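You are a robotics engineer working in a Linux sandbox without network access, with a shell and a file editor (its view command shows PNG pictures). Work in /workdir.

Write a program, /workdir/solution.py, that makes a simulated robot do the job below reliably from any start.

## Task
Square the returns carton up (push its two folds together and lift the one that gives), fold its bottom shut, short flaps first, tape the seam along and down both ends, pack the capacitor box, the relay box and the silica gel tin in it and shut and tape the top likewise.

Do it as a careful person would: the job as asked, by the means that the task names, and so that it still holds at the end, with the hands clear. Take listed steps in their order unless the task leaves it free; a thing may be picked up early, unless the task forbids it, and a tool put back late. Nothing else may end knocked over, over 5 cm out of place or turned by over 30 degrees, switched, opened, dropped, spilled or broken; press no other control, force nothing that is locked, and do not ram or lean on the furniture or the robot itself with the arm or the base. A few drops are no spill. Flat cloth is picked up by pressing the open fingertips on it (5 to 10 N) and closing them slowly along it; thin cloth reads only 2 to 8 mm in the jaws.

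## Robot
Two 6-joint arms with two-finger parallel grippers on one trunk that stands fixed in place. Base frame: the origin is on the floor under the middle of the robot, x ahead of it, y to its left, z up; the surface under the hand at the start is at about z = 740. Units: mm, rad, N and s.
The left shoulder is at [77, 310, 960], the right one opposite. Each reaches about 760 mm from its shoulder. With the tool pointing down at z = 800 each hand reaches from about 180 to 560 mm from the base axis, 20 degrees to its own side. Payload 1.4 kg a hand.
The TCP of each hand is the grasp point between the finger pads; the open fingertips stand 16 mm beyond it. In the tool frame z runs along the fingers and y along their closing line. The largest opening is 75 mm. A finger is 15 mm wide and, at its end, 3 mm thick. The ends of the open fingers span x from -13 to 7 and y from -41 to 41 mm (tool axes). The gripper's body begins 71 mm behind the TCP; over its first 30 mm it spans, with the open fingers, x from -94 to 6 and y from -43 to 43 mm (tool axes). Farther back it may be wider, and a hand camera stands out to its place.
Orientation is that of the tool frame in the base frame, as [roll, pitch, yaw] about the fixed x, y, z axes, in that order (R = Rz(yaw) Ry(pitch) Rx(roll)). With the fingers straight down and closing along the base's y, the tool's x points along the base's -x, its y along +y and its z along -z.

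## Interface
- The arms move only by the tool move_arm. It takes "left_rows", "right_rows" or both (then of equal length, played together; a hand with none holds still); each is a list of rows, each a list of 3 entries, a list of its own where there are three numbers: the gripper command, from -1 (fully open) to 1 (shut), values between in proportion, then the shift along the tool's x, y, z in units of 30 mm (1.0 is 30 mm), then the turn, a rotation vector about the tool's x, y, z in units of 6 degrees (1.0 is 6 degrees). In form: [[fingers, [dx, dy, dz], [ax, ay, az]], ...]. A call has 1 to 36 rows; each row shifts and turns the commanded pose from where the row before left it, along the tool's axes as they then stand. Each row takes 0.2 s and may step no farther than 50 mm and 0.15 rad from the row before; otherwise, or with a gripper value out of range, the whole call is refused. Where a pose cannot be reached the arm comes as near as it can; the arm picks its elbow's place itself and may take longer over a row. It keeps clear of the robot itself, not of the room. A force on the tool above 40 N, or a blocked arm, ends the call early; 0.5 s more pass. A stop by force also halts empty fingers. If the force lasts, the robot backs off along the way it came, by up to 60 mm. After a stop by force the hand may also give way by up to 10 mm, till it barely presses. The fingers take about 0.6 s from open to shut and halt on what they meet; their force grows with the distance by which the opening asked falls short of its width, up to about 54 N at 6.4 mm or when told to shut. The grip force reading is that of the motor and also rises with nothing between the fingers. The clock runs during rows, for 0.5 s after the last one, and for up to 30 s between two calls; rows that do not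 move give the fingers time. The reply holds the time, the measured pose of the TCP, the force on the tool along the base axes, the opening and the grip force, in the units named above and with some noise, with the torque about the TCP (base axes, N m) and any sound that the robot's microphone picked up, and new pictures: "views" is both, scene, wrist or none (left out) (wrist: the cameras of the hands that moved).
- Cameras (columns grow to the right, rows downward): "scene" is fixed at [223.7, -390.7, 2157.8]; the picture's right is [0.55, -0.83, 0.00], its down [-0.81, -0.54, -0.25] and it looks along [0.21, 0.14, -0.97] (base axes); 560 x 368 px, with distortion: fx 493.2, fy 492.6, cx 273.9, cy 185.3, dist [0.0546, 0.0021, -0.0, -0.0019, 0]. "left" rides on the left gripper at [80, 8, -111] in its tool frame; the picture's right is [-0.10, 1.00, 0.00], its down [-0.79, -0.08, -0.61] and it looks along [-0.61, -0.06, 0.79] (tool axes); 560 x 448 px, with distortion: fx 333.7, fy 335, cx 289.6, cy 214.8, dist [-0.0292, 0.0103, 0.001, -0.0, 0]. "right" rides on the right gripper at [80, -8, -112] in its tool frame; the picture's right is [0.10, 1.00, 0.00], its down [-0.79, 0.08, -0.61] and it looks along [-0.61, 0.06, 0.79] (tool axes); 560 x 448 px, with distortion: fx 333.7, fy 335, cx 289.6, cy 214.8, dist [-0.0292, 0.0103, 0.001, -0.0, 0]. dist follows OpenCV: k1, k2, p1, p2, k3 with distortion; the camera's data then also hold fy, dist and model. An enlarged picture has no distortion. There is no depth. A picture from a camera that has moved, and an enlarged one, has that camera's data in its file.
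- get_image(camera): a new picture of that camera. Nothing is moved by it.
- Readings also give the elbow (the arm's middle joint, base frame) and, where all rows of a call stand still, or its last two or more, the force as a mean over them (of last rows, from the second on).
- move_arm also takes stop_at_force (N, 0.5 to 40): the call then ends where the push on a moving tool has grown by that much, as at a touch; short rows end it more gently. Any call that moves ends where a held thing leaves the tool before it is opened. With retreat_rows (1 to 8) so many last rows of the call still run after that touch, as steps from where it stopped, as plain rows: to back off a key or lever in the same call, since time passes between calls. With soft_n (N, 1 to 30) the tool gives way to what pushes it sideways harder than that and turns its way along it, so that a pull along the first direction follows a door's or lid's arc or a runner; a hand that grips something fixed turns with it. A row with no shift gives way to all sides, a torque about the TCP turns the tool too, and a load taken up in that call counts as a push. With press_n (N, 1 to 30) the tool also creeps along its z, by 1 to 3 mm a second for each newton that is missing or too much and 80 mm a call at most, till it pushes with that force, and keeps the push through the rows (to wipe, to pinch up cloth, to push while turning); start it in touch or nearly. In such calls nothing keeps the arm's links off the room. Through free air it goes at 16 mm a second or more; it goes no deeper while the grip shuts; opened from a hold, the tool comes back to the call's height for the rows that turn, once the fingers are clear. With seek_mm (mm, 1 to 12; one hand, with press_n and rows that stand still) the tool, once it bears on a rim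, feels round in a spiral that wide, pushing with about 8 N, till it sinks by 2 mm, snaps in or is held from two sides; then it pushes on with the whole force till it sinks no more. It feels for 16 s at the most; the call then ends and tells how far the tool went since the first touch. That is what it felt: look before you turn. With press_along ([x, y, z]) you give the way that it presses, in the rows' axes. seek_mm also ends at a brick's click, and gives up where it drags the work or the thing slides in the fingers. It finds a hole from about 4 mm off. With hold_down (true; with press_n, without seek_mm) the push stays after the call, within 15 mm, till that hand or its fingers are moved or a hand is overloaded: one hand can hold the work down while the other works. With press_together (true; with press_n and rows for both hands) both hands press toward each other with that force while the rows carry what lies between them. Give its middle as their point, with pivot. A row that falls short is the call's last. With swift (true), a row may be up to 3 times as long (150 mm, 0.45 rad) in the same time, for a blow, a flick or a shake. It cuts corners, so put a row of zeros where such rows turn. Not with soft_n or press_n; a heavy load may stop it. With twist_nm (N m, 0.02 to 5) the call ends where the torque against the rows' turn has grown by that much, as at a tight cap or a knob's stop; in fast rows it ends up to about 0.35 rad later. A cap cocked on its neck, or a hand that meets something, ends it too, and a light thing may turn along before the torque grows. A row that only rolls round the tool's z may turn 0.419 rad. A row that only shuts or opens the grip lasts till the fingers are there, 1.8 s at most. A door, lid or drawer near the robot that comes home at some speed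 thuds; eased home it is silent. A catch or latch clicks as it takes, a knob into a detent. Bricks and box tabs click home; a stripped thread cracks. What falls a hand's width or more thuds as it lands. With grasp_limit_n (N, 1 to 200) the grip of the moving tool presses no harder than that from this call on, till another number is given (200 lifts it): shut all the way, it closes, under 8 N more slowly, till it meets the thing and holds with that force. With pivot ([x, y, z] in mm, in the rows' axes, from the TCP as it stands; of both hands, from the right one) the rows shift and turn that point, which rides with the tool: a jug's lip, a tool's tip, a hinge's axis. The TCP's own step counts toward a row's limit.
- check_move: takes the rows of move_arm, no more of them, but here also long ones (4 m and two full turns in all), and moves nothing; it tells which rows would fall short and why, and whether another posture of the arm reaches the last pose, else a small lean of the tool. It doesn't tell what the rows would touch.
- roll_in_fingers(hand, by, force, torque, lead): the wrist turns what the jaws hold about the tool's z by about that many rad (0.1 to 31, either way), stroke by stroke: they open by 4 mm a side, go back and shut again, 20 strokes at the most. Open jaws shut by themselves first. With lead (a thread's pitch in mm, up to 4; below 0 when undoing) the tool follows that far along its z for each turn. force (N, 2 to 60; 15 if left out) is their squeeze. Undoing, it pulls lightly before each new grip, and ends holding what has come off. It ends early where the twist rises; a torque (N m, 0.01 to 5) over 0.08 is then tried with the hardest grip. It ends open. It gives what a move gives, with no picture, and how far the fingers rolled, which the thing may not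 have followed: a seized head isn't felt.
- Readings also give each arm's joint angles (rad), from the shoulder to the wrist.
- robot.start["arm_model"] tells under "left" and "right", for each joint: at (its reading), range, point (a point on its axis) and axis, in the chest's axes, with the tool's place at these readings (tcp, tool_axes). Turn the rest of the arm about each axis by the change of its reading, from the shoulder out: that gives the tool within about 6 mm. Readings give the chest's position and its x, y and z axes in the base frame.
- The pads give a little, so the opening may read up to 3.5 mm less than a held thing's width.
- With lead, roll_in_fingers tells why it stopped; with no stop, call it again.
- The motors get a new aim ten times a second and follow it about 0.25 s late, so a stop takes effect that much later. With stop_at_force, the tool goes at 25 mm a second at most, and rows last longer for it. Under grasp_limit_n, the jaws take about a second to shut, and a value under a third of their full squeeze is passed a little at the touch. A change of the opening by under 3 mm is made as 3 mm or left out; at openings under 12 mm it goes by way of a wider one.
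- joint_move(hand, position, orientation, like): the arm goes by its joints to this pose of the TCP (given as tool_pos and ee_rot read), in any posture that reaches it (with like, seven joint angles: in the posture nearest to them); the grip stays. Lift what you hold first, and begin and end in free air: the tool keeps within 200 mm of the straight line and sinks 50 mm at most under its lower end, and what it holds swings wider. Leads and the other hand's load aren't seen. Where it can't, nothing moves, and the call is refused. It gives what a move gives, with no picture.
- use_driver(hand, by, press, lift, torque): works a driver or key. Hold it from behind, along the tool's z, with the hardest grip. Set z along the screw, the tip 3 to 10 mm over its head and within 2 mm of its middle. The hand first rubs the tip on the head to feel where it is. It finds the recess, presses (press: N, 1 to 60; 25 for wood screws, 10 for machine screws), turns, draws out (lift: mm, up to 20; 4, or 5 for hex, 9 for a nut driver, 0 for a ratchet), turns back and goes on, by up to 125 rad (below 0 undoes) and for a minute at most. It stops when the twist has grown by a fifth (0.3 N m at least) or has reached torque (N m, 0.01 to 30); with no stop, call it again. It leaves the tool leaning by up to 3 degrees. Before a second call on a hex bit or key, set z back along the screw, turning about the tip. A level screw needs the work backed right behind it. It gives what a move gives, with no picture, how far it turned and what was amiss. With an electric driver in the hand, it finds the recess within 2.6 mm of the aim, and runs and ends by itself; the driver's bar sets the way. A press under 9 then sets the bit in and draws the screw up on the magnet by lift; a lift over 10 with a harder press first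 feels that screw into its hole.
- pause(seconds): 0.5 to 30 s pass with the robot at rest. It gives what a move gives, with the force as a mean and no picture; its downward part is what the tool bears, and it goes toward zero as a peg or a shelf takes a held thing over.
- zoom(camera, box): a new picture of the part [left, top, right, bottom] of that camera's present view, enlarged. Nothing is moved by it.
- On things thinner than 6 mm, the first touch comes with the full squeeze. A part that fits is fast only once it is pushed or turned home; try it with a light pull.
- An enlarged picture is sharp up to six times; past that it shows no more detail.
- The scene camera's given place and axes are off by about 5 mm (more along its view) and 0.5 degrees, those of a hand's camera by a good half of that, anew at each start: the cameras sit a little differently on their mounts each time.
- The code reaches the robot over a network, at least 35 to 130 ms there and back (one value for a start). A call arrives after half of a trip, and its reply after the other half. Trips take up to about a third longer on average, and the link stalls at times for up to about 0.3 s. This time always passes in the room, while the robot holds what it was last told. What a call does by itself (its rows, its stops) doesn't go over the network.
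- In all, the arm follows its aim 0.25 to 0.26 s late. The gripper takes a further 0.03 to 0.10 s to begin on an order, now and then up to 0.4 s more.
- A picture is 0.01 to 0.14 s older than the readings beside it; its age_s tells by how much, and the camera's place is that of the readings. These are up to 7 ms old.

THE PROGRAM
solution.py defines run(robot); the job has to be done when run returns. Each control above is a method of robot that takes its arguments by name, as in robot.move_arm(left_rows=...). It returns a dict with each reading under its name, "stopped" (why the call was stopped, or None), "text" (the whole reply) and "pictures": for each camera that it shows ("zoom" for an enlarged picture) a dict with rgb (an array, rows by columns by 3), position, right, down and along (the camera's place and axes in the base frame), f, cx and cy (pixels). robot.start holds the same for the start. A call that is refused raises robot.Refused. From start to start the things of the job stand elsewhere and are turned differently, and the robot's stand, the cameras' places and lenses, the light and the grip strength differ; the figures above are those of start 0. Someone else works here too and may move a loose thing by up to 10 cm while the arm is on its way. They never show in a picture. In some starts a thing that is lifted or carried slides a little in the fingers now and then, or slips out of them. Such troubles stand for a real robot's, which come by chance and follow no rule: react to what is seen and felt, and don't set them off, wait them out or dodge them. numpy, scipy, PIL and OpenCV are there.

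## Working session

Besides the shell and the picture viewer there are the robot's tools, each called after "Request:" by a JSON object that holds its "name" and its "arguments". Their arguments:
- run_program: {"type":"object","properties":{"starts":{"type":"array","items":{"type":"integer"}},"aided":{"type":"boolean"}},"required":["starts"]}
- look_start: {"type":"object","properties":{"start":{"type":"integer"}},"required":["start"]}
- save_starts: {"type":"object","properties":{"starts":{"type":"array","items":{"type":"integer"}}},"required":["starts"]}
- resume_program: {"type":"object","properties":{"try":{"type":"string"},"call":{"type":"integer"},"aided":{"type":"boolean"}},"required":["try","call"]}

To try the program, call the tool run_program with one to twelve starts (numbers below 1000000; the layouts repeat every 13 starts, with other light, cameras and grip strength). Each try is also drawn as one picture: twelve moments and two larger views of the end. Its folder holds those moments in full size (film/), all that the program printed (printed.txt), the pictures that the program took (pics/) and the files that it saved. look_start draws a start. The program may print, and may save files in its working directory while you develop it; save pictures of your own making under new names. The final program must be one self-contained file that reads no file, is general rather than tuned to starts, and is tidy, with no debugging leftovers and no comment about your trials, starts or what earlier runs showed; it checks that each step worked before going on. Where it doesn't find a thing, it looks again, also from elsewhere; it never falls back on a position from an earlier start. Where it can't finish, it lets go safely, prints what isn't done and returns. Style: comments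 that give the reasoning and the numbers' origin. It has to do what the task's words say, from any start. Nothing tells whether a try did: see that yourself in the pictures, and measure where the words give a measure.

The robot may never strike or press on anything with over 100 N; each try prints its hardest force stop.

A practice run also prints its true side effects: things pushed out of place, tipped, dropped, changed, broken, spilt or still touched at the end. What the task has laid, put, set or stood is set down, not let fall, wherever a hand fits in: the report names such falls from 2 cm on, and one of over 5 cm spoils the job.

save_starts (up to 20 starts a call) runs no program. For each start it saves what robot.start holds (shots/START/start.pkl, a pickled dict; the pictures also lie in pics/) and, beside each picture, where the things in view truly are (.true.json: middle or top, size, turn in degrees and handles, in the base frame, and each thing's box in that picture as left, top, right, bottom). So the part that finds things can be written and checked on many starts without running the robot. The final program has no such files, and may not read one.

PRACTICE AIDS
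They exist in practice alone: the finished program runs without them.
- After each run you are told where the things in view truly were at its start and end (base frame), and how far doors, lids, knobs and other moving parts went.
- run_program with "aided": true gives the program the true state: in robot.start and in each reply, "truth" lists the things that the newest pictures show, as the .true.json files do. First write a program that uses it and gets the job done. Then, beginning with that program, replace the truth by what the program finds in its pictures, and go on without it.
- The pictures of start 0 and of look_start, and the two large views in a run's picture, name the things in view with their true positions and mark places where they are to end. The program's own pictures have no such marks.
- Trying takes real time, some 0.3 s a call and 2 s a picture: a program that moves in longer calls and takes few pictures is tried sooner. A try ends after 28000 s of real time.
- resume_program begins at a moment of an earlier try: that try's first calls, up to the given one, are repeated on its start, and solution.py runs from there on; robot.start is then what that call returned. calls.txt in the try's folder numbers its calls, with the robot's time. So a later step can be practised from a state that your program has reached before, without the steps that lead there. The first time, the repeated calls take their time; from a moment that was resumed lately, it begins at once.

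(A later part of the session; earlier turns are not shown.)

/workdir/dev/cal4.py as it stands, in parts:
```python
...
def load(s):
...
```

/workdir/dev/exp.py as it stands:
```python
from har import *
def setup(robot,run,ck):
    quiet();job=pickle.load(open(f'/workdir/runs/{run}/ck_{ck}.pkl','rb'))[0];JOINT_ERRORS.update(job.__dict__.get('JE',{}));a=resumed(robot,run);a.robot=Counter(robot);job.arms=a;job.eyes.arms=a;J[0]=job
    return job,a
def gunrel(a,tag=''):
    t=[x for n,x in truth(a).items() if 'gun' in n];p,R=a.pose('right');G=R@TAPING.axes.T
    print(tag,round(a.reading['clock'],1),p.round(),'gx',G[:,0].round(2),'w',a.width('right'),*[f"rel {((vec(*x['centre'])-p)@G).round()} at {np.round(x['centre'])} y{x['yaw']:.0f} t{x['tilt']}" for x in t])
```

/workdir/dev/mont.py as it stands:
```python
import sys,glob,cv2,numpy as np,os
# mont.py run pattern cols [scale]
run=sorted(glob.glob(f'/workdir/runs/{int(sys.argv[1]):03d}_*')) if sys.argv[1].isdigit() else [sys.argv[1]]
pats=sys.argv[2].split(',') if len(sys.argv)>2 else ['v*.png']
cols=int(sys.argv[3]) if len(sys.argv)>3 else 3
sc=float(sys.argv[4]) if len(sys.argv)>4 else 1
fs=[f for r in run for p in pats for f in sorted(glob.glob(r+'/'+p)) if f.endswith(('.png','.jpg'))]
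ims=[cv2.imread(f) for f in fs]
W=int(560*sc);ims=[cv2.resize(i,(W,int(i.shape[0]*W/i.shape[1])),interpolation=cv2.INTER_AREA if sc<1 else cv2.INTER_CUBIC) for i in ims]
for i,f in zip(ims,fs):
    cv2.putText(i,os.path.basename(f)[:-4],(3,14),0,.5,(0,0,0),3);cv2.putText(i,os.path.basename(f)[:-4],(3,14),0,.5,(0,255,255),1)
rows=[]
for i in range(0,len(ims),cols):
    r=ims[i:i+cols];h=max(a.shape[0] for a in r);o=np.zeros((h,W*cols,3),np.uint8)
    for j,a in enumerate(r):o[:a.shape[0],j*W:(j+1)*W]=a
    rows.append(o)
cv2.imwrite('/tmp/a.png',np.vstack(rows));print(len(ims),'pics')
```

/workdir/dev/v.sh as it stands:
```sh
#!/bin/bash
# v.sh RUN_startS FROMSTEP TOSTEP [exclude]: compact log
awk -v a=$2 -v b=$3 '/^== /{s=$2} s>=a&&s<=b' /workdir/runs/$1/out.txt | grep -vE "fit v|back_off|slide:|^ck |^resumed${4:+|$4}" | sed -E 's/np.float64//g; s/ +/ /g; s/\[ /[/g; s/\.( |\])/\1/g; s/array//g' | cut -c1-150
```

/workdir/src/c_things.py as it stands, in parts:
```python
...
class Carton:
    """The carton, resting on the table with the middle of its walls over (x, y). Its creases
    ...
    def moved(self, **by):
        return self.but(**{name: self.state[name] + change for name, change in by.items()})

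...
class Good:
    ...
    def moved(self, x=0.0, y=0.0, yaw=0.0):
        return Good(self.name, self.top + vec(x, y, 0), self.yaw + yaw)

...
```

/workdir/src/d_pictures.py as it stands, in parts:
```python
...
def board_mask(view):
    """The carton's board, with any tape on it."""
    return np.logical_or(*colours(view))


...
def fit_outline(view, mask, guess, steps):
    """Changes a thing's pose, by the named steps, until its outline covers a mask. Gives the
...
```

View /workdir/runs/112_start159/film.png

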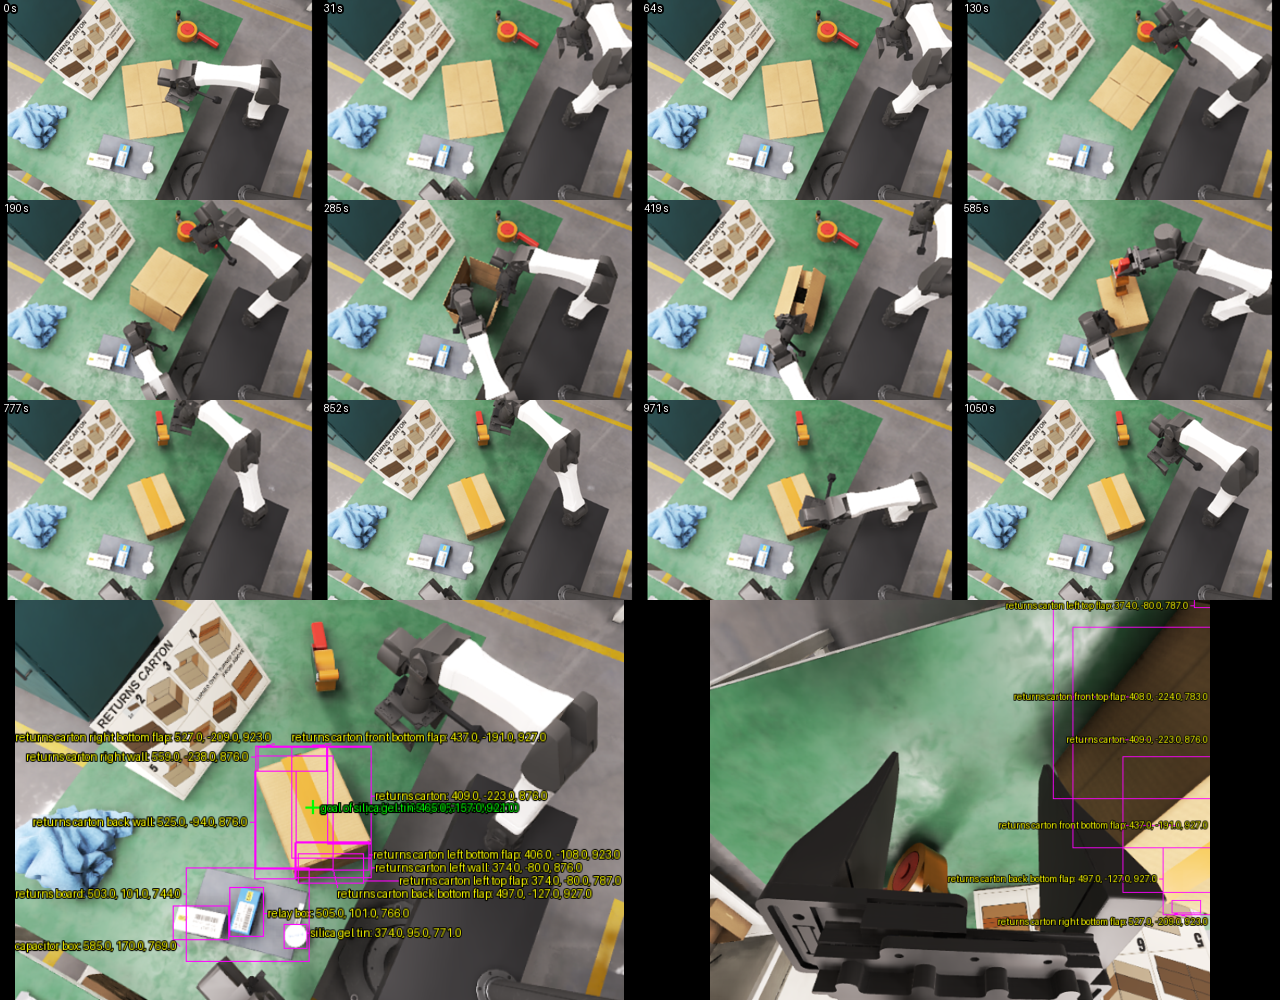

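```bash
cd /workdir; grep -n -A62 "^class Gun" src/c_things.py; grep -n -A48 "^def match_gun" src/d_pictures.py; grep -n -A12 "^def red_mask" src/d_pictures.py; ls runs/112_start159/pics | grep -E "png" | awk -F_ '$1>330 && $1<385' | tr '\n' ' '
```

```text
156:class Gun:
157-    """The tape gun. In its own frame x runs from the handle to the head and z is up as it lies on its
158-    side plate; the sizes were measured in the pictures. Plate up (side = -1), it is its mirror image."""
159-    HUB, HANDLE, ROLLER = vec(33, 11, 27), vec(-90, -17, 0), vec(139, -49, 0)
160-    BALLS = vec([-138, -17, 0, 20], [-100, -17, 0, 20], [105, -30, 0, 28], [139, -49, 0, 26],
161-                *[[33 + 30 * x, 11 + 30 * y, 0, 29] for x, y, _ in CIRCLE[::4]])
162-
163-    def __init__(self, x, y, yaw, side=1, up=0.0):
164-        self.x, self.y, self.yaw, self.side = x, y, yaw, side
165-        self.centre, self.axes = vec(x, y, TABLE_Z + 29 + up), turn(Z, yaw * DEG)
166-
167-    def at(self, points):
168-        return self.centre + (points * vec(1, self.side, 1)) @ self.axes.T
169-
170-    def moved(self, x=0.0, y=0.0, yaw=0.0, up=0.0):
171-        return Gun(self.x + x, self.y + y, self.yaw + yaw, self.side, up)
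172-
173-    def near(self, other, mm, degrees):
174-        return self.side == other.side and np.linalg.norm(other.centre - self.centre) < mm and abs(wrap(other.yaw - self.yaw)) < degrees
175-
176-    def way_to(self, goal):
177-        return [self.moved(t * (goal.x - self.x), t * (goal.y - self.y), t * wrap(goal.yaw - self.yaw)) for t in np.linspace(0, 1, 7)]
178-
179-    def boxes(self):
180-        parts = ((33, 11, 0), (108, 108, 58)), ((120, -35, 0), (65, 55, 58)), (self.HANDLE, (130, 21, 29))
181-        return [box(self.at(middle), size, self.axes) for middle, size in parts]
182-
183-    def circle(self, radius):
184-        """Points round the hub, on the roll's upper face. Where the plate is up, it covers them up to y = 26."""
185-        points = self.HUB + radius * CIRCLE
186-        return self.at(points if self.side > 0 else points[points[:, 1] > 24])
187-
188-    def outline(self):
189-        """Its red parts: the hub of the roll and the handle, of which the plate may cover 17 mm."""
190-        covered = 8.5 * (self.side < 0) * X
191-        return [self.circle(36), corners(self.at(self.HANDLE - covered), vec(65, 10.5, 14.5) - covered, self.axes)]
192-
193-    def pose(self, grasp, up=0.0):
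194-        return self.at(grasp.at) + up * Z, self.axes @ grasp.axes
195-
196-
197-class Grasp:
198-    """The hand on the gun's handle, in the gun's frame. The fingers are tilted toward the head,
199-    and to the side; facing is 1 with the hand's camera toward the head, and -1 the other way round."""
200-
201-    def __init__(self, tilt, facing, side=0.0, along=-62):
202-        self.at = vec(along, -17, -2)
203-        self.axes = turn(X, -side * DEG) @ frame_of(-facing * Y, turn(Y, -tilt * DEG) @ -Z)
204-
205-    def in_tool(self, points):
206-        return (points - self.at) @ self.axes
207-
208-    def balls(self):
209-        return np.c_[self.in_tool(Gun.BALLS[:, :3]), Gun.BALLS[:, 3]]
270:def match_gun(view):
271-    """The gun that best fits a picture, either way up, and its misfit. Its red parts tell its pose.
272-    The handle alone would fit either way round, so half of the roll round the hub has to be yellow too."""
273-    places = grid(np.arange(100, 1000, CELL), np.arange(-950, 200, CELL), TABLE_Z + 48)
274-    red, yellow = red_mask(view), board_mask(view)
275-    votes = [np.float32(np.where(view.sample(mask, places) > 0.5, 1, -0.6) * view.sees(places)) for mask in (red, yellow)]
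276-    fits = []
277-    for side in (1, -1):
278-        matches = []
279-        for yaw in range(-180, 180, 10):
280-            gun, shapes = Gun(0, 0, yaw, side), np.zeros((2, 81, 81), np.float32)
281-            for part in gun.outline():
282-                cv2.fillConvexPoly(shapes[0], cv2.convexHull(np.int32(part[:, 1::-1] / CELL + 40.5)), 1)
283-            shapes[1][tuple(np.int32(gun.circle(46)[:, :2].T / CELL + 40.5))] = 3
284-            scores = sum(cv2.filter2D(vote, -1, shape, borderType=cv2.BORDER_CONSTANT) for vote, shape in zip(votes, shapes))
285-            _, score, _, (j, i) = cv2.minMaxLoc(scores)
286-            matches.append((score, *places[i, j, :2], yaw))
287-        gun, misfit = fit_outline(view, red, Gun(*max(matches)[1:], side), dict(x=5, y=5, yaw=4))
288-        roll = view.sample(yellow, gun.circle(46)[None])[0][view.sees(gun.circle(46))]
289-        fits.append((gun, misfit + max(0.5 - (roll.sum() + 0.5) / (len(roll) + 1), 0)))
290-    return min(fits, key=lambda fit: fit[1])
291-
292-
293-def edge_tensor(tones, seen):
294-    """Products of a picture's slopes, from which the strength of an edge in any direction follows.
295-    Strong slopes count no more than clear ones."""
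296-    slopes = np.stack(np.gradient(tones, axis=(0, 1)), -1) * seen[..., None, None]
297-    tensor = np.einsum("ijca,ijcb->ijab", slopes, slopes)[..., [0, 0, 1], [0, 1, 1]]
298-    return np.float32(tensor / (tensor[..., :1] + tensor[..., 2:] + 0.03 ** 2))
299-
300-
301-def edge_strength(tensor, a, b):
302-    """From 0 to 1, for edges whose unit normals are (a, b) along the picture's rows and columns."""
303-    return (tensor * np.stack([a * a, 2 * a * b, b * b], -1)).sum(-1) ** 2
304-
305-
306-def good_colour(name, tones):
307-    red, blue, _ = np.moveaxis(tones, -1, 0)
308-    return np.clip((blue - red - 0.12) / 0.2 if name == "relay box" else 1.8 - np.hypot(red, blue) / 0.16, 0, 1)
309-
310-
311-def match_rim(view, guess, reach, cell, spin=10):
312-    """Looks from above for a good within `reach` and `spin` of a guess: an edge all round its top face,
313-    with the right colour just inside. Gives the best match and its score, from 0 to 1."""
314-    span = np.arange(-reach - 110, reach + 110, cell)
315-    places = guess.top + grid(span, span, 0)
316-    scale = view.K[0, 0] / np.linalg.norm(guess.top - view.position)
317-    tones, seen = view.sample(view.tones(max(0.6, 0.7 * cell * scale)), places), view.sees(places)
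318-    tensor, colour = edge_tensor(tones, seen), np.float32(good_colour(guess.name, tones) * seen)
109:def red_mask(view):
110-    """The gun's red in a hand's picture, where strong light bleaches it to a pale pink."""
111-    red, blue, light = np.moveaxis(view.tones(), -1, 0)
112-    return (red > np.interp(light, (5.0, 5.4), (0.22, 0.05))) & (blue > -0.45 * red - 0.06)
113-
114-
115-def best_of(cost, steps, rounds=2):
116-    """The offsets, in the order of `steps`, that a simplex search finds to cost least."""
117-    best = np.zeros(len(steps))
118-    for scale in 0.3 ** np.arange(rounds):
119-        simplex = best + np.vstack([0 * best, scale * np.eye(len(steps))])
120-        best = minimize(lambda x: cost(x * steps), best, method="Nelder-Mead",
121-                        options=dict(initial_simplex=simplex, xatol=0.03, fatol=np.inf, maxfev=50 * len(steps))).x
361_zoom.png 365_right.png 367_right.png 368_scene.png 370_right.png 372_right.png 374_right.png 376_right.png 378_right.png 380_right.png 382_right.png 384_right.png 
```

```bash
cd /workdir; python3 dev/mont.py runs/112_start159 'pics/36[578]*.png,pics/37[02468]*.png,pics/380*.png' 3 0.8; ls runs/*/out.txt | xargs grep -l "tape gun is not to be found"
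```

```text
9 pics
runs/090_start114/out.txt
runs/098_start114/out.txt
runs/108_start131/out.txt
runs/112_start159/out.txt
```

View /tmp/a.png

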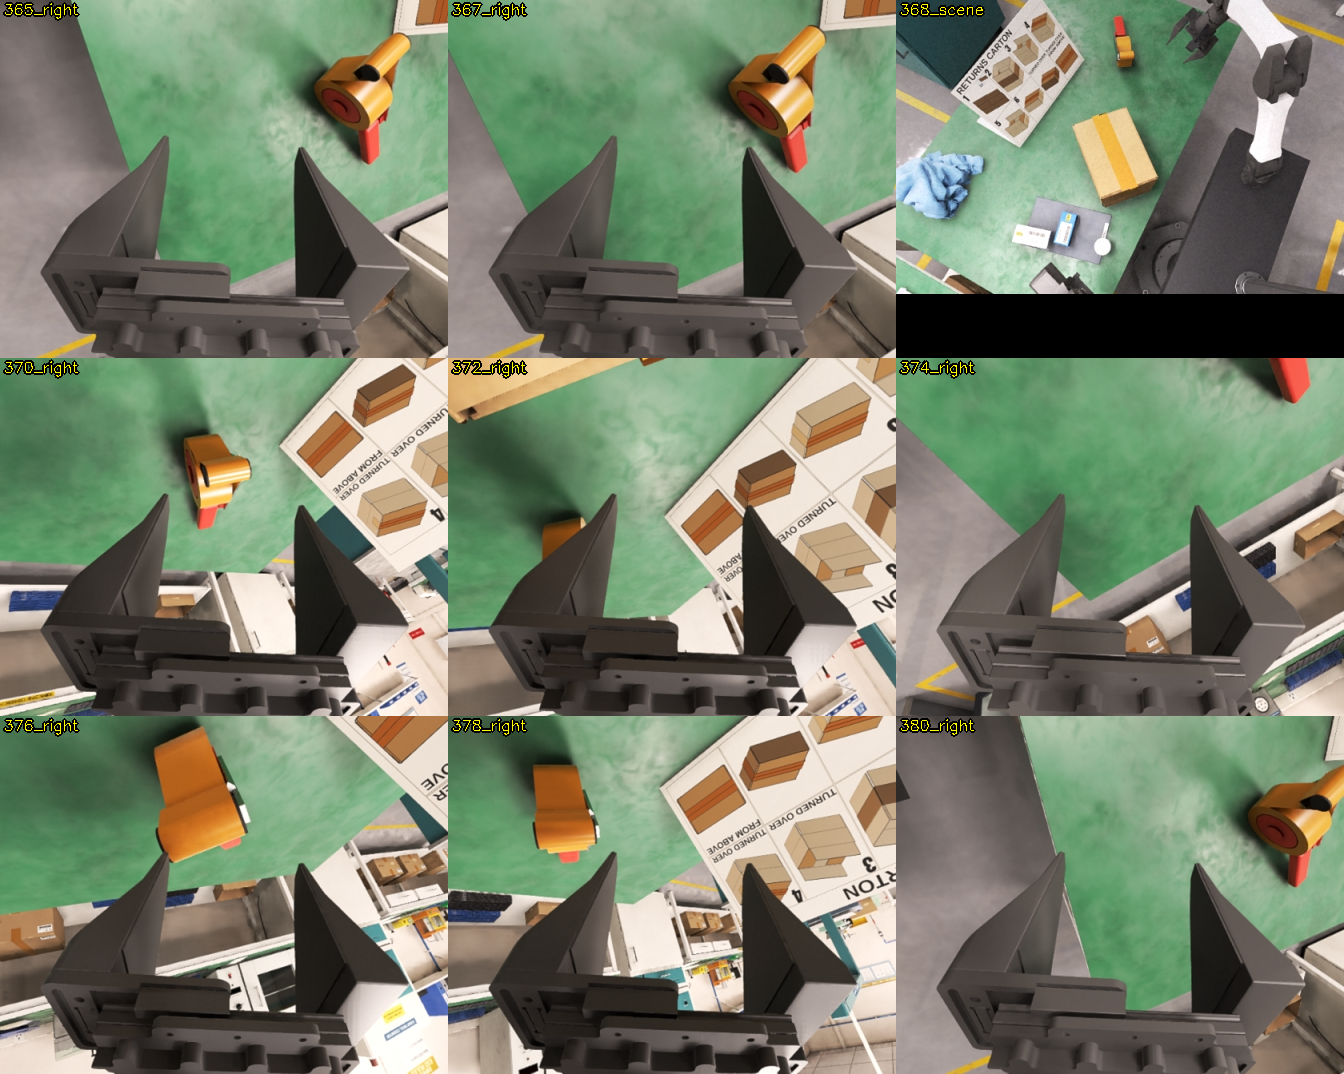

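```bash
cd /workdir; sed -n 123,165p src/d_pictures.py; sed -n 1,112p src/c_things.py; python3 dev/mont.py runs/112_start157 'v016*.jpg,v018*.jpg,v022*.jpg' 3 0.8
```

```text
def fit_outline(view, mask, guess, steps):
    """Changes a thing's pose, by the named steps, until its outline covers a mask. Gives the
    thing and its misfit: the area where the two differ, as a share of its own."""
    votes = np.where(view.hidden, 0, np.where(mask, 1, -1)).astype(np.float32)

    def shape(by):
        return guess.moved(**dict(zip(steps, by)))

    def cost(by):
        return -cv2.sumElems(cv2.bitwise_and(votes, votes, mask=view.drawn(shape(by).outline())))[0]

    thing = shape(best_of(cost, vec(*steps.values())))
    inside = view.drawn(thing.outline()) > 0
    near = cv2.dilate(inside.astype(np.uint8), np.ones((41, 41))) > 0
    wrong = (inside & (votes < 0)).sum() + (near & ~inside & (votes > 0)).sum()
    return thing, (wrong + 1) / ((inside & (votes > 0)).sum() + 1)


def card_patch(view, height):
    """The places, on a level so high above the table, of the largest patch of board."""
    patches = blobs(opened((view.sample(board_mask(view), MAP + height * Z) > 0.5) & (MAP[..., 0] < 760), 7), 800)
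    if not patches:
        raise Trouble("the carton is not in sight")
    return MAP[patches[0]]


def guess_flat(view):
    (x, y), (width, length), angle = cv2.minAreaRect(card_patch(view, 10)[:, :2].astype(np.float32))
    return Carton(x, y, wrap(angle + 90 * (width > length), 180), pitch=0, skew=2)


def slot_side(view, flat):
    """The flat carton with its yaw the right way round. The slots between the upper flaps show
    as dark lines 35 mm from the middle, on the side of the short wall."""
    light = view.tones()[..., 2]

    def depth(carton):
        lines = carton.at(0, 0, 12) + grid(np.arange(-47, -23.0), np.r_[-125:-60:4, 60:125:4], 0) @ [carton.u, carton.v, Z]
        profile = np.median(view.sample(light, lines), 1)
        return np.median(profile) - profile.min()



# ----------------------------------------------------------------------------- the things
NEAR, RIGHT, FAR, LEFT = range(4)  # the carton's sides, as seen from the robot at a yaw of 0
OPEN, SHUT = (0, 0, 0, 0), (90, 90, 90, 90)
CIRCLE = turn(Z, np.arange(32) * np.pi / 16) @ X


def frame_of(y, z):
    return np.c_[np.cross(y, z), y, z]


def corners(centre, half, R):
    return centre + (np.array(list(itertools.product((-1, 1), repeat=3))) * half) @ R.T


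class Carton:
    """The carton, resting on the table with the middle of its walls over (x, y). Its creases
    are 240 and 170 mm apart, its walls 100 mm high, its flaps 85 mm long, its board 4 mm thick.
    At a yaw of 0 its long walls run from left to right (u). pitch: 0 lying with the end to be
    worked on toward the robot, 90 with that end up. skew: the angle between its walls, 2 when
    flat. flaps, under: how far the flaps of that end and of the other one are folded in."""

    def __init__(self, x, y, yaw, pitch=90.0, skew=90.0, flaps=OPEN, under=OPEN):
        skew = min(max(skew, 2), 178)
        self.state = dict(x=x, y=y, yaw=yaw, pitch=pitch, skew=skew, flaps=flaps, under=under)
        self.__dict__.update(self.state)
        self.u = turn(Z, yaw * DEG) @ -Y
        self.v = np.cross(Z, self.u)
        self.frame = np.c_[self.u, self.v, Z]
        self.axes = turn(self.u, -pitch * DEG) @ np.c_[self.u, Z, -self.v]
        long, short = 120 * self.u, 85 * self.axes @ vec(np.cos(skew * DEG), np.sin(skew * DEG), 0)
        self.creases = np.array([-long - short, long - short, long + short, short - long])
        self.middle = vec(x, y, 0)
        self.middle[2] = TABLE_Z - self.outline()[..., 2].min()

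    def but(self, **changes):
        return Carton(**{**self.state, **changes})

    def moved(self, **by):
        return self.but(**{name: self.state[name] + change for name, change in by.items()})

    def off(self, other):
        """How far it is from another pose, with a degree of yaw counted as 4 mm."""
        return np.linalg.norm([self.x - other.x, self.y - other.y, 4 * wrap(self.yaw - other.yaw)])

    def way_to(self, goal, count):
        by = {name: goal.state[name] - self.state[name] for name in ("x", "y", "yaw", "skew")}
        return [self.moved(**{name: t * change for name, change in by.items()}) for t in np.linspace(0, 1, count)]

    def at(self, u, v, height):
        return vec(self.x, self.y, TABLE_Z + height) + u * self.u + v * self.v

    def flap(self, side, angle=None, end=1):
        """The middle of a flap's hinge, half of that hinge as a vector, the direction from the
        hinge to the flap's free edge, and the normal in which the flap moves as it folds in."""
        a, b = self.creases[side], self.creases[(side + 1) % 4]
        angle = ((self.flaps if end > 0 else self.under)[side] if angle is None else angle) * DEG
        up, inward = end * self.axes[:, 2], np.cross(self.axes[:, 2], unit(b - a))
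        # The short flaps hinge one thickness lower, so as to lie under the long ones.
        hinge = self.middle + (a + b) / 2 + (47 if side % 2 else 51) * up - 2 * inward
        return (hinge, (b - a) / 2, np.cos(angle) * up + np.sin(angle) * inward,
                np.cos(angle) * inward - np.sin(angle) * up)

    def flap_box(self, side, end=1):
        hinge, half, out, normal = self.flap(side, end=end)
        return box(hinge + 42.5 * out, (2 * np.linalg.norm(half), 4, 85), frame_of(normal, out))

    def boxes(self, without=None):
        """Walls and flaps as boxes; `without` leaves out that side's flap of the working end."""
        boxes = [self.flap_box(side, end) for side in range(4) for end in (1, -1) if (side, end) != (without, 1)]
        for side in range(4):
            hinge, half, up, inward = self.flap(side, 0)
            boxes.append(box(hinge - up * ((hinge - self.middle) @ up), (2 * np.linalg.norm(half) + 8, 4, 100), frame_of(inward, up)))
        return boxes

    def outline(self):
        return np.array([corners(*b) for b in self.boxes()])

    def well(self):
        """All that is not inside the open carton, up to the height of its flaps."""
        height = self.top() + 83
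        return [box(self.at(218 * u, 183 * v, height / 2), (600 - 400 * abs(u), 600 - 400 * abs(v), height), self.frame)
                for u, v in ((1, 0), (-1, 0), (0, 1), (0, -1))]

    def rim(self):
        """Points all over its walls and flaps, some 30 mm apart."""
        flaps = [self.flap(side, end=end) for side in range(4) for end in (1, -1)]
        along = np.linspace(-1, 1, 8)[:, None]
        return np.vstack([hinge + along * half + reach * out for hinge, half, out, _ in flaps for reach in (-25, 0, 30, 60, 85)])

    def top(self):
        """The height of the long flaps' outer faces above the table, once they are shut."""
        return self.middle[2] - TABLE_Z + 53

    def pinch(self, side, along, slant, flip, askew=0.0, back=0.0):
        """The pose of jaws that hold a flap 64 mm from its hinge and `along` from its middle.
        The fingers point at the hinge, turned by `slant` within the flap's plane and by `askew`
        out of it. `back` draws them off the flap: over its free edge, or over its side if they lie along it."""
        hinge, half, out, _ = self.flap(side)
        aim, normal = self.flap(side, self.flaps[side] + askew)[2:]
        sideways = unit(half) * np.sin(slant * DEG)
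        z = sideways - aim * np.cos(slant * DEG)
        away = out - 0.6 * sideways if abs(slant) < 70 else -z
        return hinge + 64 * out + along * unit(half) + back * away, frame_of(flip * normal, z)

    def bent(self, side, angle):
        return self.but(flaps=tuple(angle if i == side else a for i, a in enumerate(self.flaps)))


class Good:
    """One of the things to be packed, by the middle of its top face and its yaw."""
3 pics
```

View /tmp/a.png

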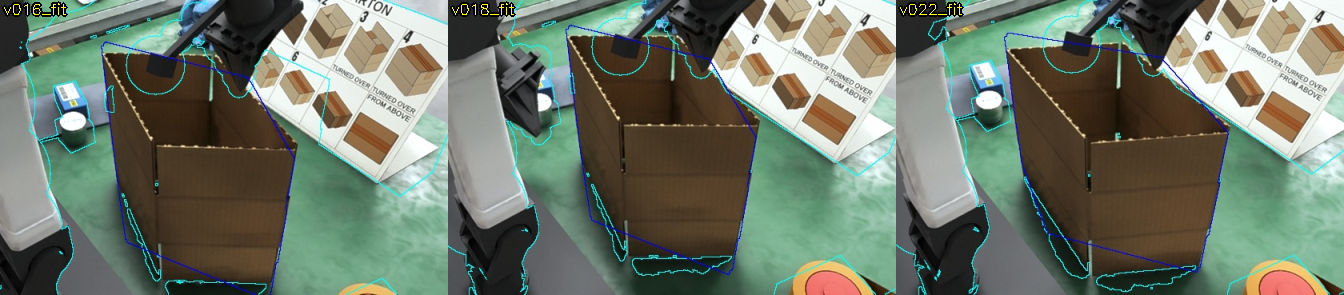

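```bash
cd /workdir; export OMP_NUM_THREADS=1; cat > /tmp/t1.py <<'EOF'
import sys;sys.path.insert(0,'/workdir/dev')
from dbg import *
import time,re
for n,g in ((16,Carton(356,-230,26,90,128)),(18,Carton(358,-230,26,90,128)),(22,Carton(352,-245,35,90,128))):
    v=pickle.load(open(f'/workdir/runs/112_start157/v{n:03d}_fit.pkl','rb'));m=board_mask(v)
    t=time.time()
    for dy in (0,-40,40,90):
        o=[]
        for sk in (60,90,120):
            c,f=fit_outline(v,m,g.moved(yaw=dy).but(skew=sk),dict(x=6,y=6,yaw=3,skew=8));o.append(f'({c.x:.0f},{c.y:.0f},y{c.yaw:.0f},s{c.skew:.0f}) {f:.3f}')
        print(n,dy,*o)
    print(time.time()-t)
# misfits of looks
import collections
D=collections.defaultdict(list)
for f in glob.glob('/workdir/runs/109_*/out.txt')+glob.glob('/workdir/runs/112_*/out.txt')+glob.glob('/workdir/runs/102_*/out.txt'):
    if '157' in f:continue
    last=None;st=0
    for l in open(f):
        if l.startswith('=='):st=int(l.split()[1])
        if ' fit v' in l and 'C(' in l:last=float(l.split()[-1])
        if l.startswith('  look'):D[st].append((last,f[14:26]))
for k in sorted(D):
    a=np.array([x[0] for x in D[k]]);print(k,len(a),np.percentile(a,[50,80,95,100]).round(3),max(D[k])[1])
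EOF
python3 /tmp/t1.py
```

```text
16 0 (355,-231,y25,s130) 0.100 (374,-252,y24,s110) 0.155 (356,-231,y26,s127) 0.101
16 -40 (361,-233,y-18,s68) 0.027 (361,-233,y-18,s68) 0.027 (361,-232,y-18,s68) 0.027
16 40 (379,-243,y76,s81) 0.212 (380,-235,y68,s86) 0.212 (383,-238,y74,s83) 0.212
16 90 (389,-254,y101,s79) 0.174 (386,-260,y104,s80) 0.174 (387,-264,y110,s82) 0.175
8.618401765823364
18 0 (384,-257,y21,s102) 0.097 (384,-258,y23,s101) 0.096 (363,-226,y30,s124) 0.086
18 -40 (366,-229,y-16,s69) 0.020 (366,-229,y-16,s69) 0.020 (365,-229,y-17,s67) 0.022
18 40 (383,-228,y60,s93) 0.133 (377,-241,y69,s84) 0.135 (381,-237,y69,s85) 0.135
18 90 (392,-248,y97,s81) 0.120 (391,-247,y94,s80) 0.121 (400,-243,y100,s84) 0.126
9.836262702941895
22 0 (347,-262,y-9,s71) 0.021 (344,-263,y45,s111) 0.064 (345,-263,y48,s109) 0.064
22 -40 (347,-262,y-9,s71) 0.021 (347,-262,y-9,s71) 0.021 (347,-261,y-9,s71) 0.021
22 40 (360,-273,y74,s91) 0.111 (369,-266,y77,s93) 0.106 (371,-263,y75,s95) 0.105
22 90 (346,-262,y47,s110) 0.064 (367,-268,y76,s93) 0.107 (343,-263,y45,s112) 0.064
11.195533037185669
1 72 [0. 0. 0. 0.] 102_start136
2 31 [0.1 0.1 0.2 0.2] 109_start127
3 33 [0.1 0.1 0.2 0.9] 109_start139
4 66 [0.1 0.1 0.1 0.1] 112_start153
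5 34 [0.1 0.1 0.1 0.1] 102_start129
6 34 [0.1 0.1 0.1 0.1] 112_start149
7 97 [0.  0.1 0.1 0.2] 102_start131
8 100 [0.1 0.1 0.1 0.2] 109_start139
9 43 [0.1 0.1 0.1 0.1] 102_start136
10 36 [0.1 0.1 0.1 0.1] 102_start136
11 43 [0.1 0.1 0.1 0.1] 102_start136
12 38 [0.1 0.1 0.2 0.2] 102_start126
13 20 [0.1 0.1 0.1 0.2] 102_start126
14 21 [0.  0.1 0.1 0.1] 102_start136
15 39 [0.1 0.1 0.1 0.1] 102_start136
```

```bash
cd /workdir; sed -n 290,433p src/g_folding.py
```

```text
        @functools.cache
        def state(angle):
            return carton.but(skew=np.interp(angle, (0, 25), (carton.skew, 90))).bent(LEFT, angle).bent(RIGHT, angle)

        def pose(hand, stance, angle, off=3.0):
            heading, tilt, slant = stance
            hinge, half, out, normal = state(angle).flap(LEFT if hand == "left" else RIGHT)
            R = turn(carton.v, -SIDE[hand] * slant * DEG) @ turn(carton.u, tilt * DEG) @ down(carton.yaw - heading * SIDE[hand])
            return tip(hand, R, hinge + 66 * out - off * normal + aside * unit(half))

        def stance(hand, headings, slants, stages):
            other_half = box(carton.at(200 * SIDE[hand], 0, 300), (400, 600, 600), carton.frame)
            return vec(*arms.easiest(hand, itertools.product(headings, (10, 20, 0, 30), slants),
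                                     lambda stance: [pose(hand, stance, *stage) for stage in stages],
                                     self.others() + state(farthest).boxes() + [other_half], 1, 12))

        # Squeezed from end to end, the sleeve shears unless the fingertips hold on the flaps, as only
        # their flat sides do. From 55 degrees on the flaps brace it, and the hands turn to fit in it.
        first = {h: stance(h, (0, 15), (30, 40, 20), ((0, 45), (0,), (30,), (55,))) for h in HANDS}
        last = {h: stance(h, (60, 75, 90, 45, 105, 30), (20, 10, 30, 40), ((65, 30), (90,), (farthest,))) for h in HANDS}

        def poses(angle, off=3.0, turned=1.0):
            return {h: pose(h, first[h] + turned * (last[h] - first[h]), angle, off) for h in HANDS}

        arms.travel(poses(0, 45, 0), self.boxes(), dict(left=1, right=1))
        self.expect(self.still_there(), "the carton has been moved")
        way = [poses(angle, turned=np.interp(angle, (55, 95), (0, 1))) for angle in np.linspace(0, farthest, 14)]
        self.expect(arms.move(*way, step=7), "a short flap is blocked")
        arms.wait(20)
        arms.move(*[poses(angle) for angle in np.linspace(farthest, 65, 5)], poses(65, 30), step=12)
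        self.carton = state(75)
        self.read_flaps(LEFT, RIGHT)
        self.expect(min(self.carton.flaps[1::2]) > 45, "a short flap stands open")
        self.carton = self.carton.bent(LEFT, 75).bent(RIGHT, 75)

    def fold_long_flap(self, side):
        """The left hand takes a long flap by its corner, with the fingers along it, and bends it in. For the
        first one, the right hand holds the short flaps down meanwhile, or their edges would block it.
        From 69 degrees on the lower jaw would meet the wall, and a push no longer slides the light carton.
        So the right fingertip takes over and holds the flap flat; let go, it rests at about 50 degrees."""
        if self.trial:
            self.read_flaps(side)
        if self.carton.flaps[side] > 44:
            return
        self.bring(FOLD_SPOTS)
        arms, carton, s = self.arms, self.carton, 1 if side == FAR else -1
        grip, held = (side, 103 * s, -74 * s, -s), carton.bent(LEFT, 88).bent(RIGHT, 88).bent(side, 69)

        def bend(*angles):
            way = [{"left": carton.bent(side, max(angle, carton.flaps[side])).pinch(*grip)} for angle in angles]
            self.expect(arms.move(*way, step=12), "a long flap is blocked")

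        def back_of_fingers(heading, height):
            # Leaning by 39 degrees, the fingers' sloping backs lie level across both flaps.
            R = down(carton.yaw + heading, 39, 0, 180)
            return place("right", R, vec(-53, 0, -25), carton.at(0, -38, carton.top() - 6 + height))

        self.take_flaps({"left": grip})
        if side == FAR and carton.flaps[FAR] < 25:
            swept = [carton.bent(FAR, angle).flap_box(FAR) for angle in (0, 16, 32, 48)]
            heading = arms.easiest("right", range(92, 50, -6), lambda o: [back_of_fingers(o, up) for up in (48, -12)],
                                   self.others() + swept, 1, 15)
            arms.travel({"right": back_of_fingers(heading, 48)}, self.boxes(), {"right": 1})
            arms.move({"right": back_of_fingers(heading, -12)}, step=7)
            bend(*range(0, 49, 8))
            arms.move({"right": back_of_fingers(heading, 45)}, step=10)
        else:
            bend(*range(0, 49, 8))
        bend(55, 62, 69)
        self.carton = held.bent(side, 27)
        pose = self.fingertip_on("right", held, side, (-25 * s, -5 * s), ((69, 40), (69, 13), (90, 13), (90, 13, 60)), 40)
        arms.travel({"right": pose(69, 40)}, self.others() + held.boxes(), {"right": 1})
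        # The fingertip has to bear the flap before the jaws leave it, or they would drag the carton along.
        arms.move({"right": pose(69, 3)}, {"right": pose(74, 1, force=6.5)}, step=5, settle=3)
        self.leave_flaps(held.bent(side, 62), {"left": grip})
        arms.move(*[{"right": pose(angle, 1, force=7)} for angle in (80, 86, 92)], step=4, settle=2)
        arms.wait(12)
        p, R = arms.pose("right")
        arms.move(*[{"right": (p + up * Z + s * out * carton.v, R)} for up, out in ((0, 0), (25, 4), (70, 25))], step=10)
        self.carton = held.bent(side, 52)
        self.read_flaps(side)
        self.expect(self.carton.flaps[side] > 44 - self.trial, "a long flap stands open")

    def tip_over(self):
        """Lifts the carton between two fingertips, which press its end walls toward the open end.
        Its weight swings that end toward the robot and up. Upside down, it is taken off the middle
        of those walls, so as to fall the right way; it then hangs some 30 degrees short of upright.
        It is set on its lowest edge and rolled down flat."""
        arms, before = self.arms, self.carton
        after = self.free_spot(before.but(pitch=90))
        aside = 18 if before.pitch < 0 else 4
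        start, end = (c.middle + c.axes @ vec(aside / np.tan(c.skew * DEG), aside, 34) for c in (before, after))
        end, edge = end - 6 * Z, after.at(0, -89, -6)
        rolling = [edge + turn(after.u, back * DEG) @ (end - edge) for back in np.linspace(14 + 1.8 * aside, 0, 5)]
        clear = 12 + np.linalg.norm((before.outline() - start) @ np.c_[before.v, Z], axis=-1).max()
        first, last = (vec(x, y, TABLE_Z + clear) for x, y, _ in (start, rolling[0]))
        way = [*((first + t * (last - first), t) for t in np.linspace(0, 1, 5)), *((where, 1) for where in rolling)]
        stages = [(start, 0, 24), (start, 0, 0), *((where, t, 0) for where, t in way[::2]), (end, 1, 0), (end, 1, 28)]

        def frame(t):
            return turn(Z, t * (after.yaw - before.yaw) * DEG) @ before.frame

        def pose(hand, stance, where, t, out, force=0.0):
            heading, slant, by, at_last = stance
            R = frame(t) @ turn(X, (at_last + (1 - t) * by) * DEG) @ turn(Y, -SIDE[hand] * slant * DEG) @ down(90 + heading)
            inward = SIDE[hand] * frame(t)[:, 0]
            return tip(hand, R, where - (124 + out) * inward, force * inward if force else None)

        def room(hand, options, where, t, out):
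            boxes = self.others() + (before.boxes() if where is start else [box(where, (248, 400, 400), frame(t))])
            return arms.room(hand, *pose(hand, options.T, where, t, out), boxes, 1)

        # The flat side of a finger holds best on the board, and the more the wrists turn along, the less the tips have to slip.
        options = vec(*itertools.product(range(0, 360, 20), (26, 38, 50), (0, 30, 60, 90), range(-30, 46, 15)))
        headings, slants, turns, _ = options.T
        worth = 0.05 * (np.minimum(turns, 60 - before.pitch) - np.abs(wrap(headings, 180))) - 0.02 * slants
        stances = {h: options[np.argmax(np.min([room(h, options, *stage) for stage in stages], 0).clip(max=12) + worth)] for h in HANDS}

        def poses(*stage):
            return {h: pose(h, stances[h], *stage) for h in HANDS}

        arms.travel(poses(*stages[0]), self.boxes(), dict(left=1, right=1))
        self.expect(self.still_there(), "the carton has been moved")
        arms.move(poses(start, 0, 4), poses(start, 0, 0, 8), step=6, settle=3)
        self.expect(self.both_bear(dict(left=before.u, right=-before.u), 7), "the fingertips missed the carton")
        arms.move(*[poses(*stage, 0, 8) for stage in way[:5]], step=10, swing=0.07, settle=3)
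        arms.move(*[poses(*stage, 0, 8) for stage in way[5:]], step=8, settle=2)
        arms.move(poses(end, 1, 10), poses(*stages[-1]), step=5)
        self.carton = after

    def turn_over(self):
        if self.carton.flaps == SHUT:
            self.carton = self.carton.but(pitch=-90, flaps=OPEN, under=SHUT)
        for _ in range(4):
            pitch = pitch_of(self.look(), self.carton)
            if pitch != self.carton.pitch:
                self.carton = self.carton.but(pitch=pitch)
                self.look()
            if pitch == 90:
                return
            self.bring(FOLD_SPOTS)
            self.tip_over()
        raise Trouble("the carton did not turn over")
```

```bash
cd /workdir; for f in runs/09[5-9]_*/out.txt runs/1*/out.txt; do awk -v f=${f#runs/} '/^== /{s=$2} /WARN arms/{if(!(s in m)||$3<m[s])m[s]=$3} END{for(k in m)printf "%s step %s min %s\n", f,k,m[k]}' $f; done | sed 's/.out.txt//' ; grep -n "WARN arms" -B6 dev/dbg.py | cut -c1-220; dev/v.sh 108_start131 0 20 "@| T " | grep -m3 -B3 "not to be found" | cut -c1-120; ls runs/108_start131/film
```

```text
109_start127 step 11 min -20
112_start157 step 2 min -23
112_start157 step 3 min -7
11-        q,m=inverse(h,np.array([a for a,b in v]),np.array([b for a,b in v]))
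12-        if m.min()<.02:print('WARN reach',h,round(m.min(),2),q[m.argmin()]/DEG)
13-        d=box_gaps(s.balls(h,q),FIXED+WORLD);d[:,[0,1,2,3,10,11,12,13]]=99
14-        if d.min()<0 and 'stop_at_force' not in k:print('WARN hits',h,round(d.min()),'ball',np.unravel_index(d.argmin(),d.shape)[1],'row',np.unravel_index(d.argmin(),d.shape)[0],'of',len(v))
15-    n=max(len(v) for v in paths.values())
16-    B=[s.balls(h,np.array([inverse(h,*paths[h][min(i,len(paths[h])-1)])[0] if h in paths else s.joints(h) for i in range(n)])) for h in HANDS]
17:    if ball_gap(*B).min()<3:print('WARN arms',round(ball_gap(*B).min()))
00_0s.png
01_44s.png
02_96s.png
03_135s.png
04_200s.png
05_314s.png
06_500s.png
07_694s.png
08_864s.png
09_970s.png
10_1080s.png
11_1170s.png
```

```bash
cd /workdir; grep -n "not to be found" runs/108_start131/out.txt | head -2; tail -5 runs/108_start131/out.txt | cut -c1-150; ls runs/108_start131/pics | grep png | tail -14 | tr '\n' ' '; ls runs/090_start114/pics | grep png | tail -5 | tr '\n' ' '; f=$(ls runs/108_start131/pics | grep right.png | tail -9 | sed 's/^/pics\//' | tr '\n' ',' | sed 's/,$//'); python3 dev/mont.py runs/108_start131 "$f" 5 0.5; cat dev/drop_exp.py
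```

```text
335:Trying to drop: the tape gun is not to be found.
393:Trying to drop: the tape gun is not to be found.
      match_gun G(574,-945,y74) 1 1.0
   fit v112_fit G(954,-657,y-2) 0.476
      match_gun G(954,-657,y-2) 1 0.48
Trying to drop: a pose is out of the right arm's reach.
GAVE UP
606_right.png 608_right.png 610_right.png 612_right.png 614_right.png 616_right.png 624_zoom.png 627_right.png 629_right.png 631_right.png 633_right.png 635_right.png 637_right.png 638_scene.png 344_right.png 346_right.png 348_right.png 350_right.png 352_right.png 9 pics
import sys; sys.path.insert(0,'/workdir/dev')
from exp import *
def G(tag):
    t=[x for n,x in truth(J[0].arms).items() if 'gun' in n];g=J[0].gun;print('GUN',tag,round(J[0].arms.reading['clock']),desc(g),g and g.side,[(x['centre'],x['yaw'],x['tilt']) for x in t])
def run(robot):
  try:run2(robot)
  except Exception:traceback.print_exc(file=sys.stdout,limit=-2)
def start(robot):
    quiet();job=pickle.load(open('/workdir/runs/102_start131/ck_7.pkl','rb'))[0];JOINT_ERRORS.update(job.JE);job.arms.robot=Counter(robot);J[0]=job;job.missed=0*Z
    return job,job.arms
def run2(robot):
    job,a=start(robot);VERB[0]=1
    job.bring(TAPE_SPOTS);job.carry_gun(GUN_READY)
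    traced(Bench,'find_gun',lambda s,r,a:G('true'))
    for frac in FRACS:
        def step():
            if job.trial:return job.carry_gun(GUN_READY)
            job.lift_gun(TAPING)
            def cut(paths,*k,**o):
                del a.play
                a.play({h:v[:max(1,int(len(v)*frac))] for h,v in paths.items()},0);a.fingers({'right':.2},2);a.wait(1);a.fingers({'right':1});return False
            a.unsure.clear();a.play=cut
            a.travel({'right':Strip(job,job.carton.but(flaps=SHUT)).pose(172,-66,-8)},job.boxes())
        print('== drop',frac)
        if not job.attempt('drop',step):print('GAVE UP');break
        job.find_gun()
FRACS=(.55,.75,.9,1,.65,.82)
```

View /tmp/a.png

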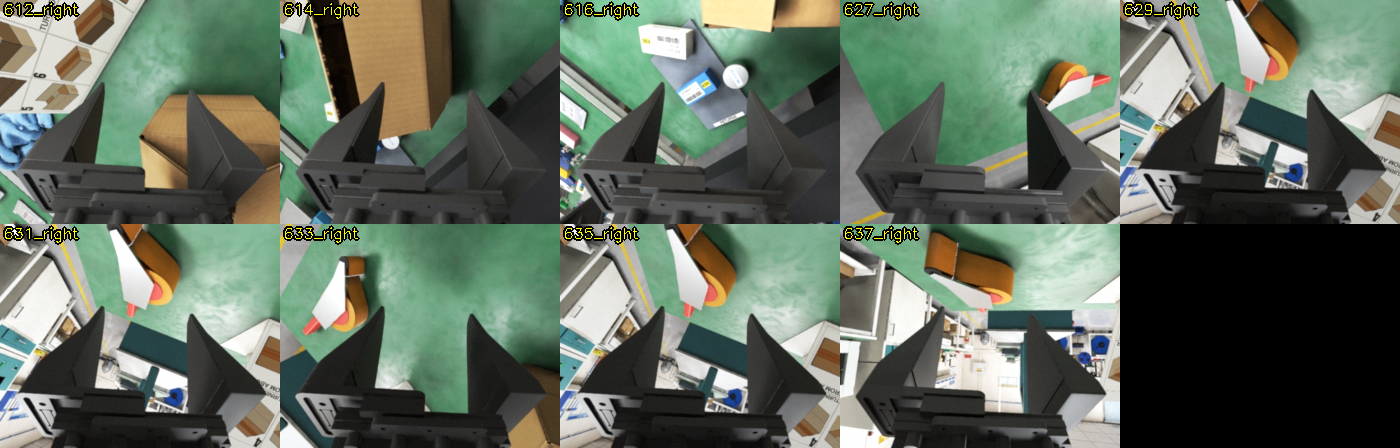

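```bash
cd /workdir; wc -l src/*; ls dev; ls runs | tail -30
```

```text
   200 src/a_geometry.py
   238 src/b_motion.py
   209 src/c_things.py
   412 src/d_pictures.py
   173 src/e_eyes.py
   271 src/f_job.py
   433 src/g_folding.py
   276 src/h_taping.py
     6 src/head.txt
   147 src/i_packing.py
    86 src/j_job.py
  2451 total
__pycache__
band.py
build.sh
cal.py
cal2.py
cal3.py
cal4.py
ck.py
dbg.py
drop_exp.py
ev.py
exp.py
face.py
feas.py
final_v1.py
flip_exp.py
geo.py
gn.py
gt.py
har.py
kin.py
lat.py
lay.py
lib.py
log.sh
maps.py
mock.py
mocks.sh
mont.py
o.sh
opn.py
ov.sh
resume.txt
seam.py
show.sh
sol.py
sq.py
st.py
steps.py
stiff.py
sub.py
sum.py
tp.py
tp.sh
trace.py
up.py
v.sh
var
wrap.sh
109_start140
109_start141
109_start142
109_start143
109_start144
109_start145
109_start146
109_start147
109_start148
110_start141
111_start149
111_start150
111_start151
111_start152
111_start153
111_start154
111_start155
111_start156
111_start157
111_start158
111_start159
111_start160
112_start149
112_start152
112_start153
112_start154
112_start156
112_start157
112_start159
112_start160
```

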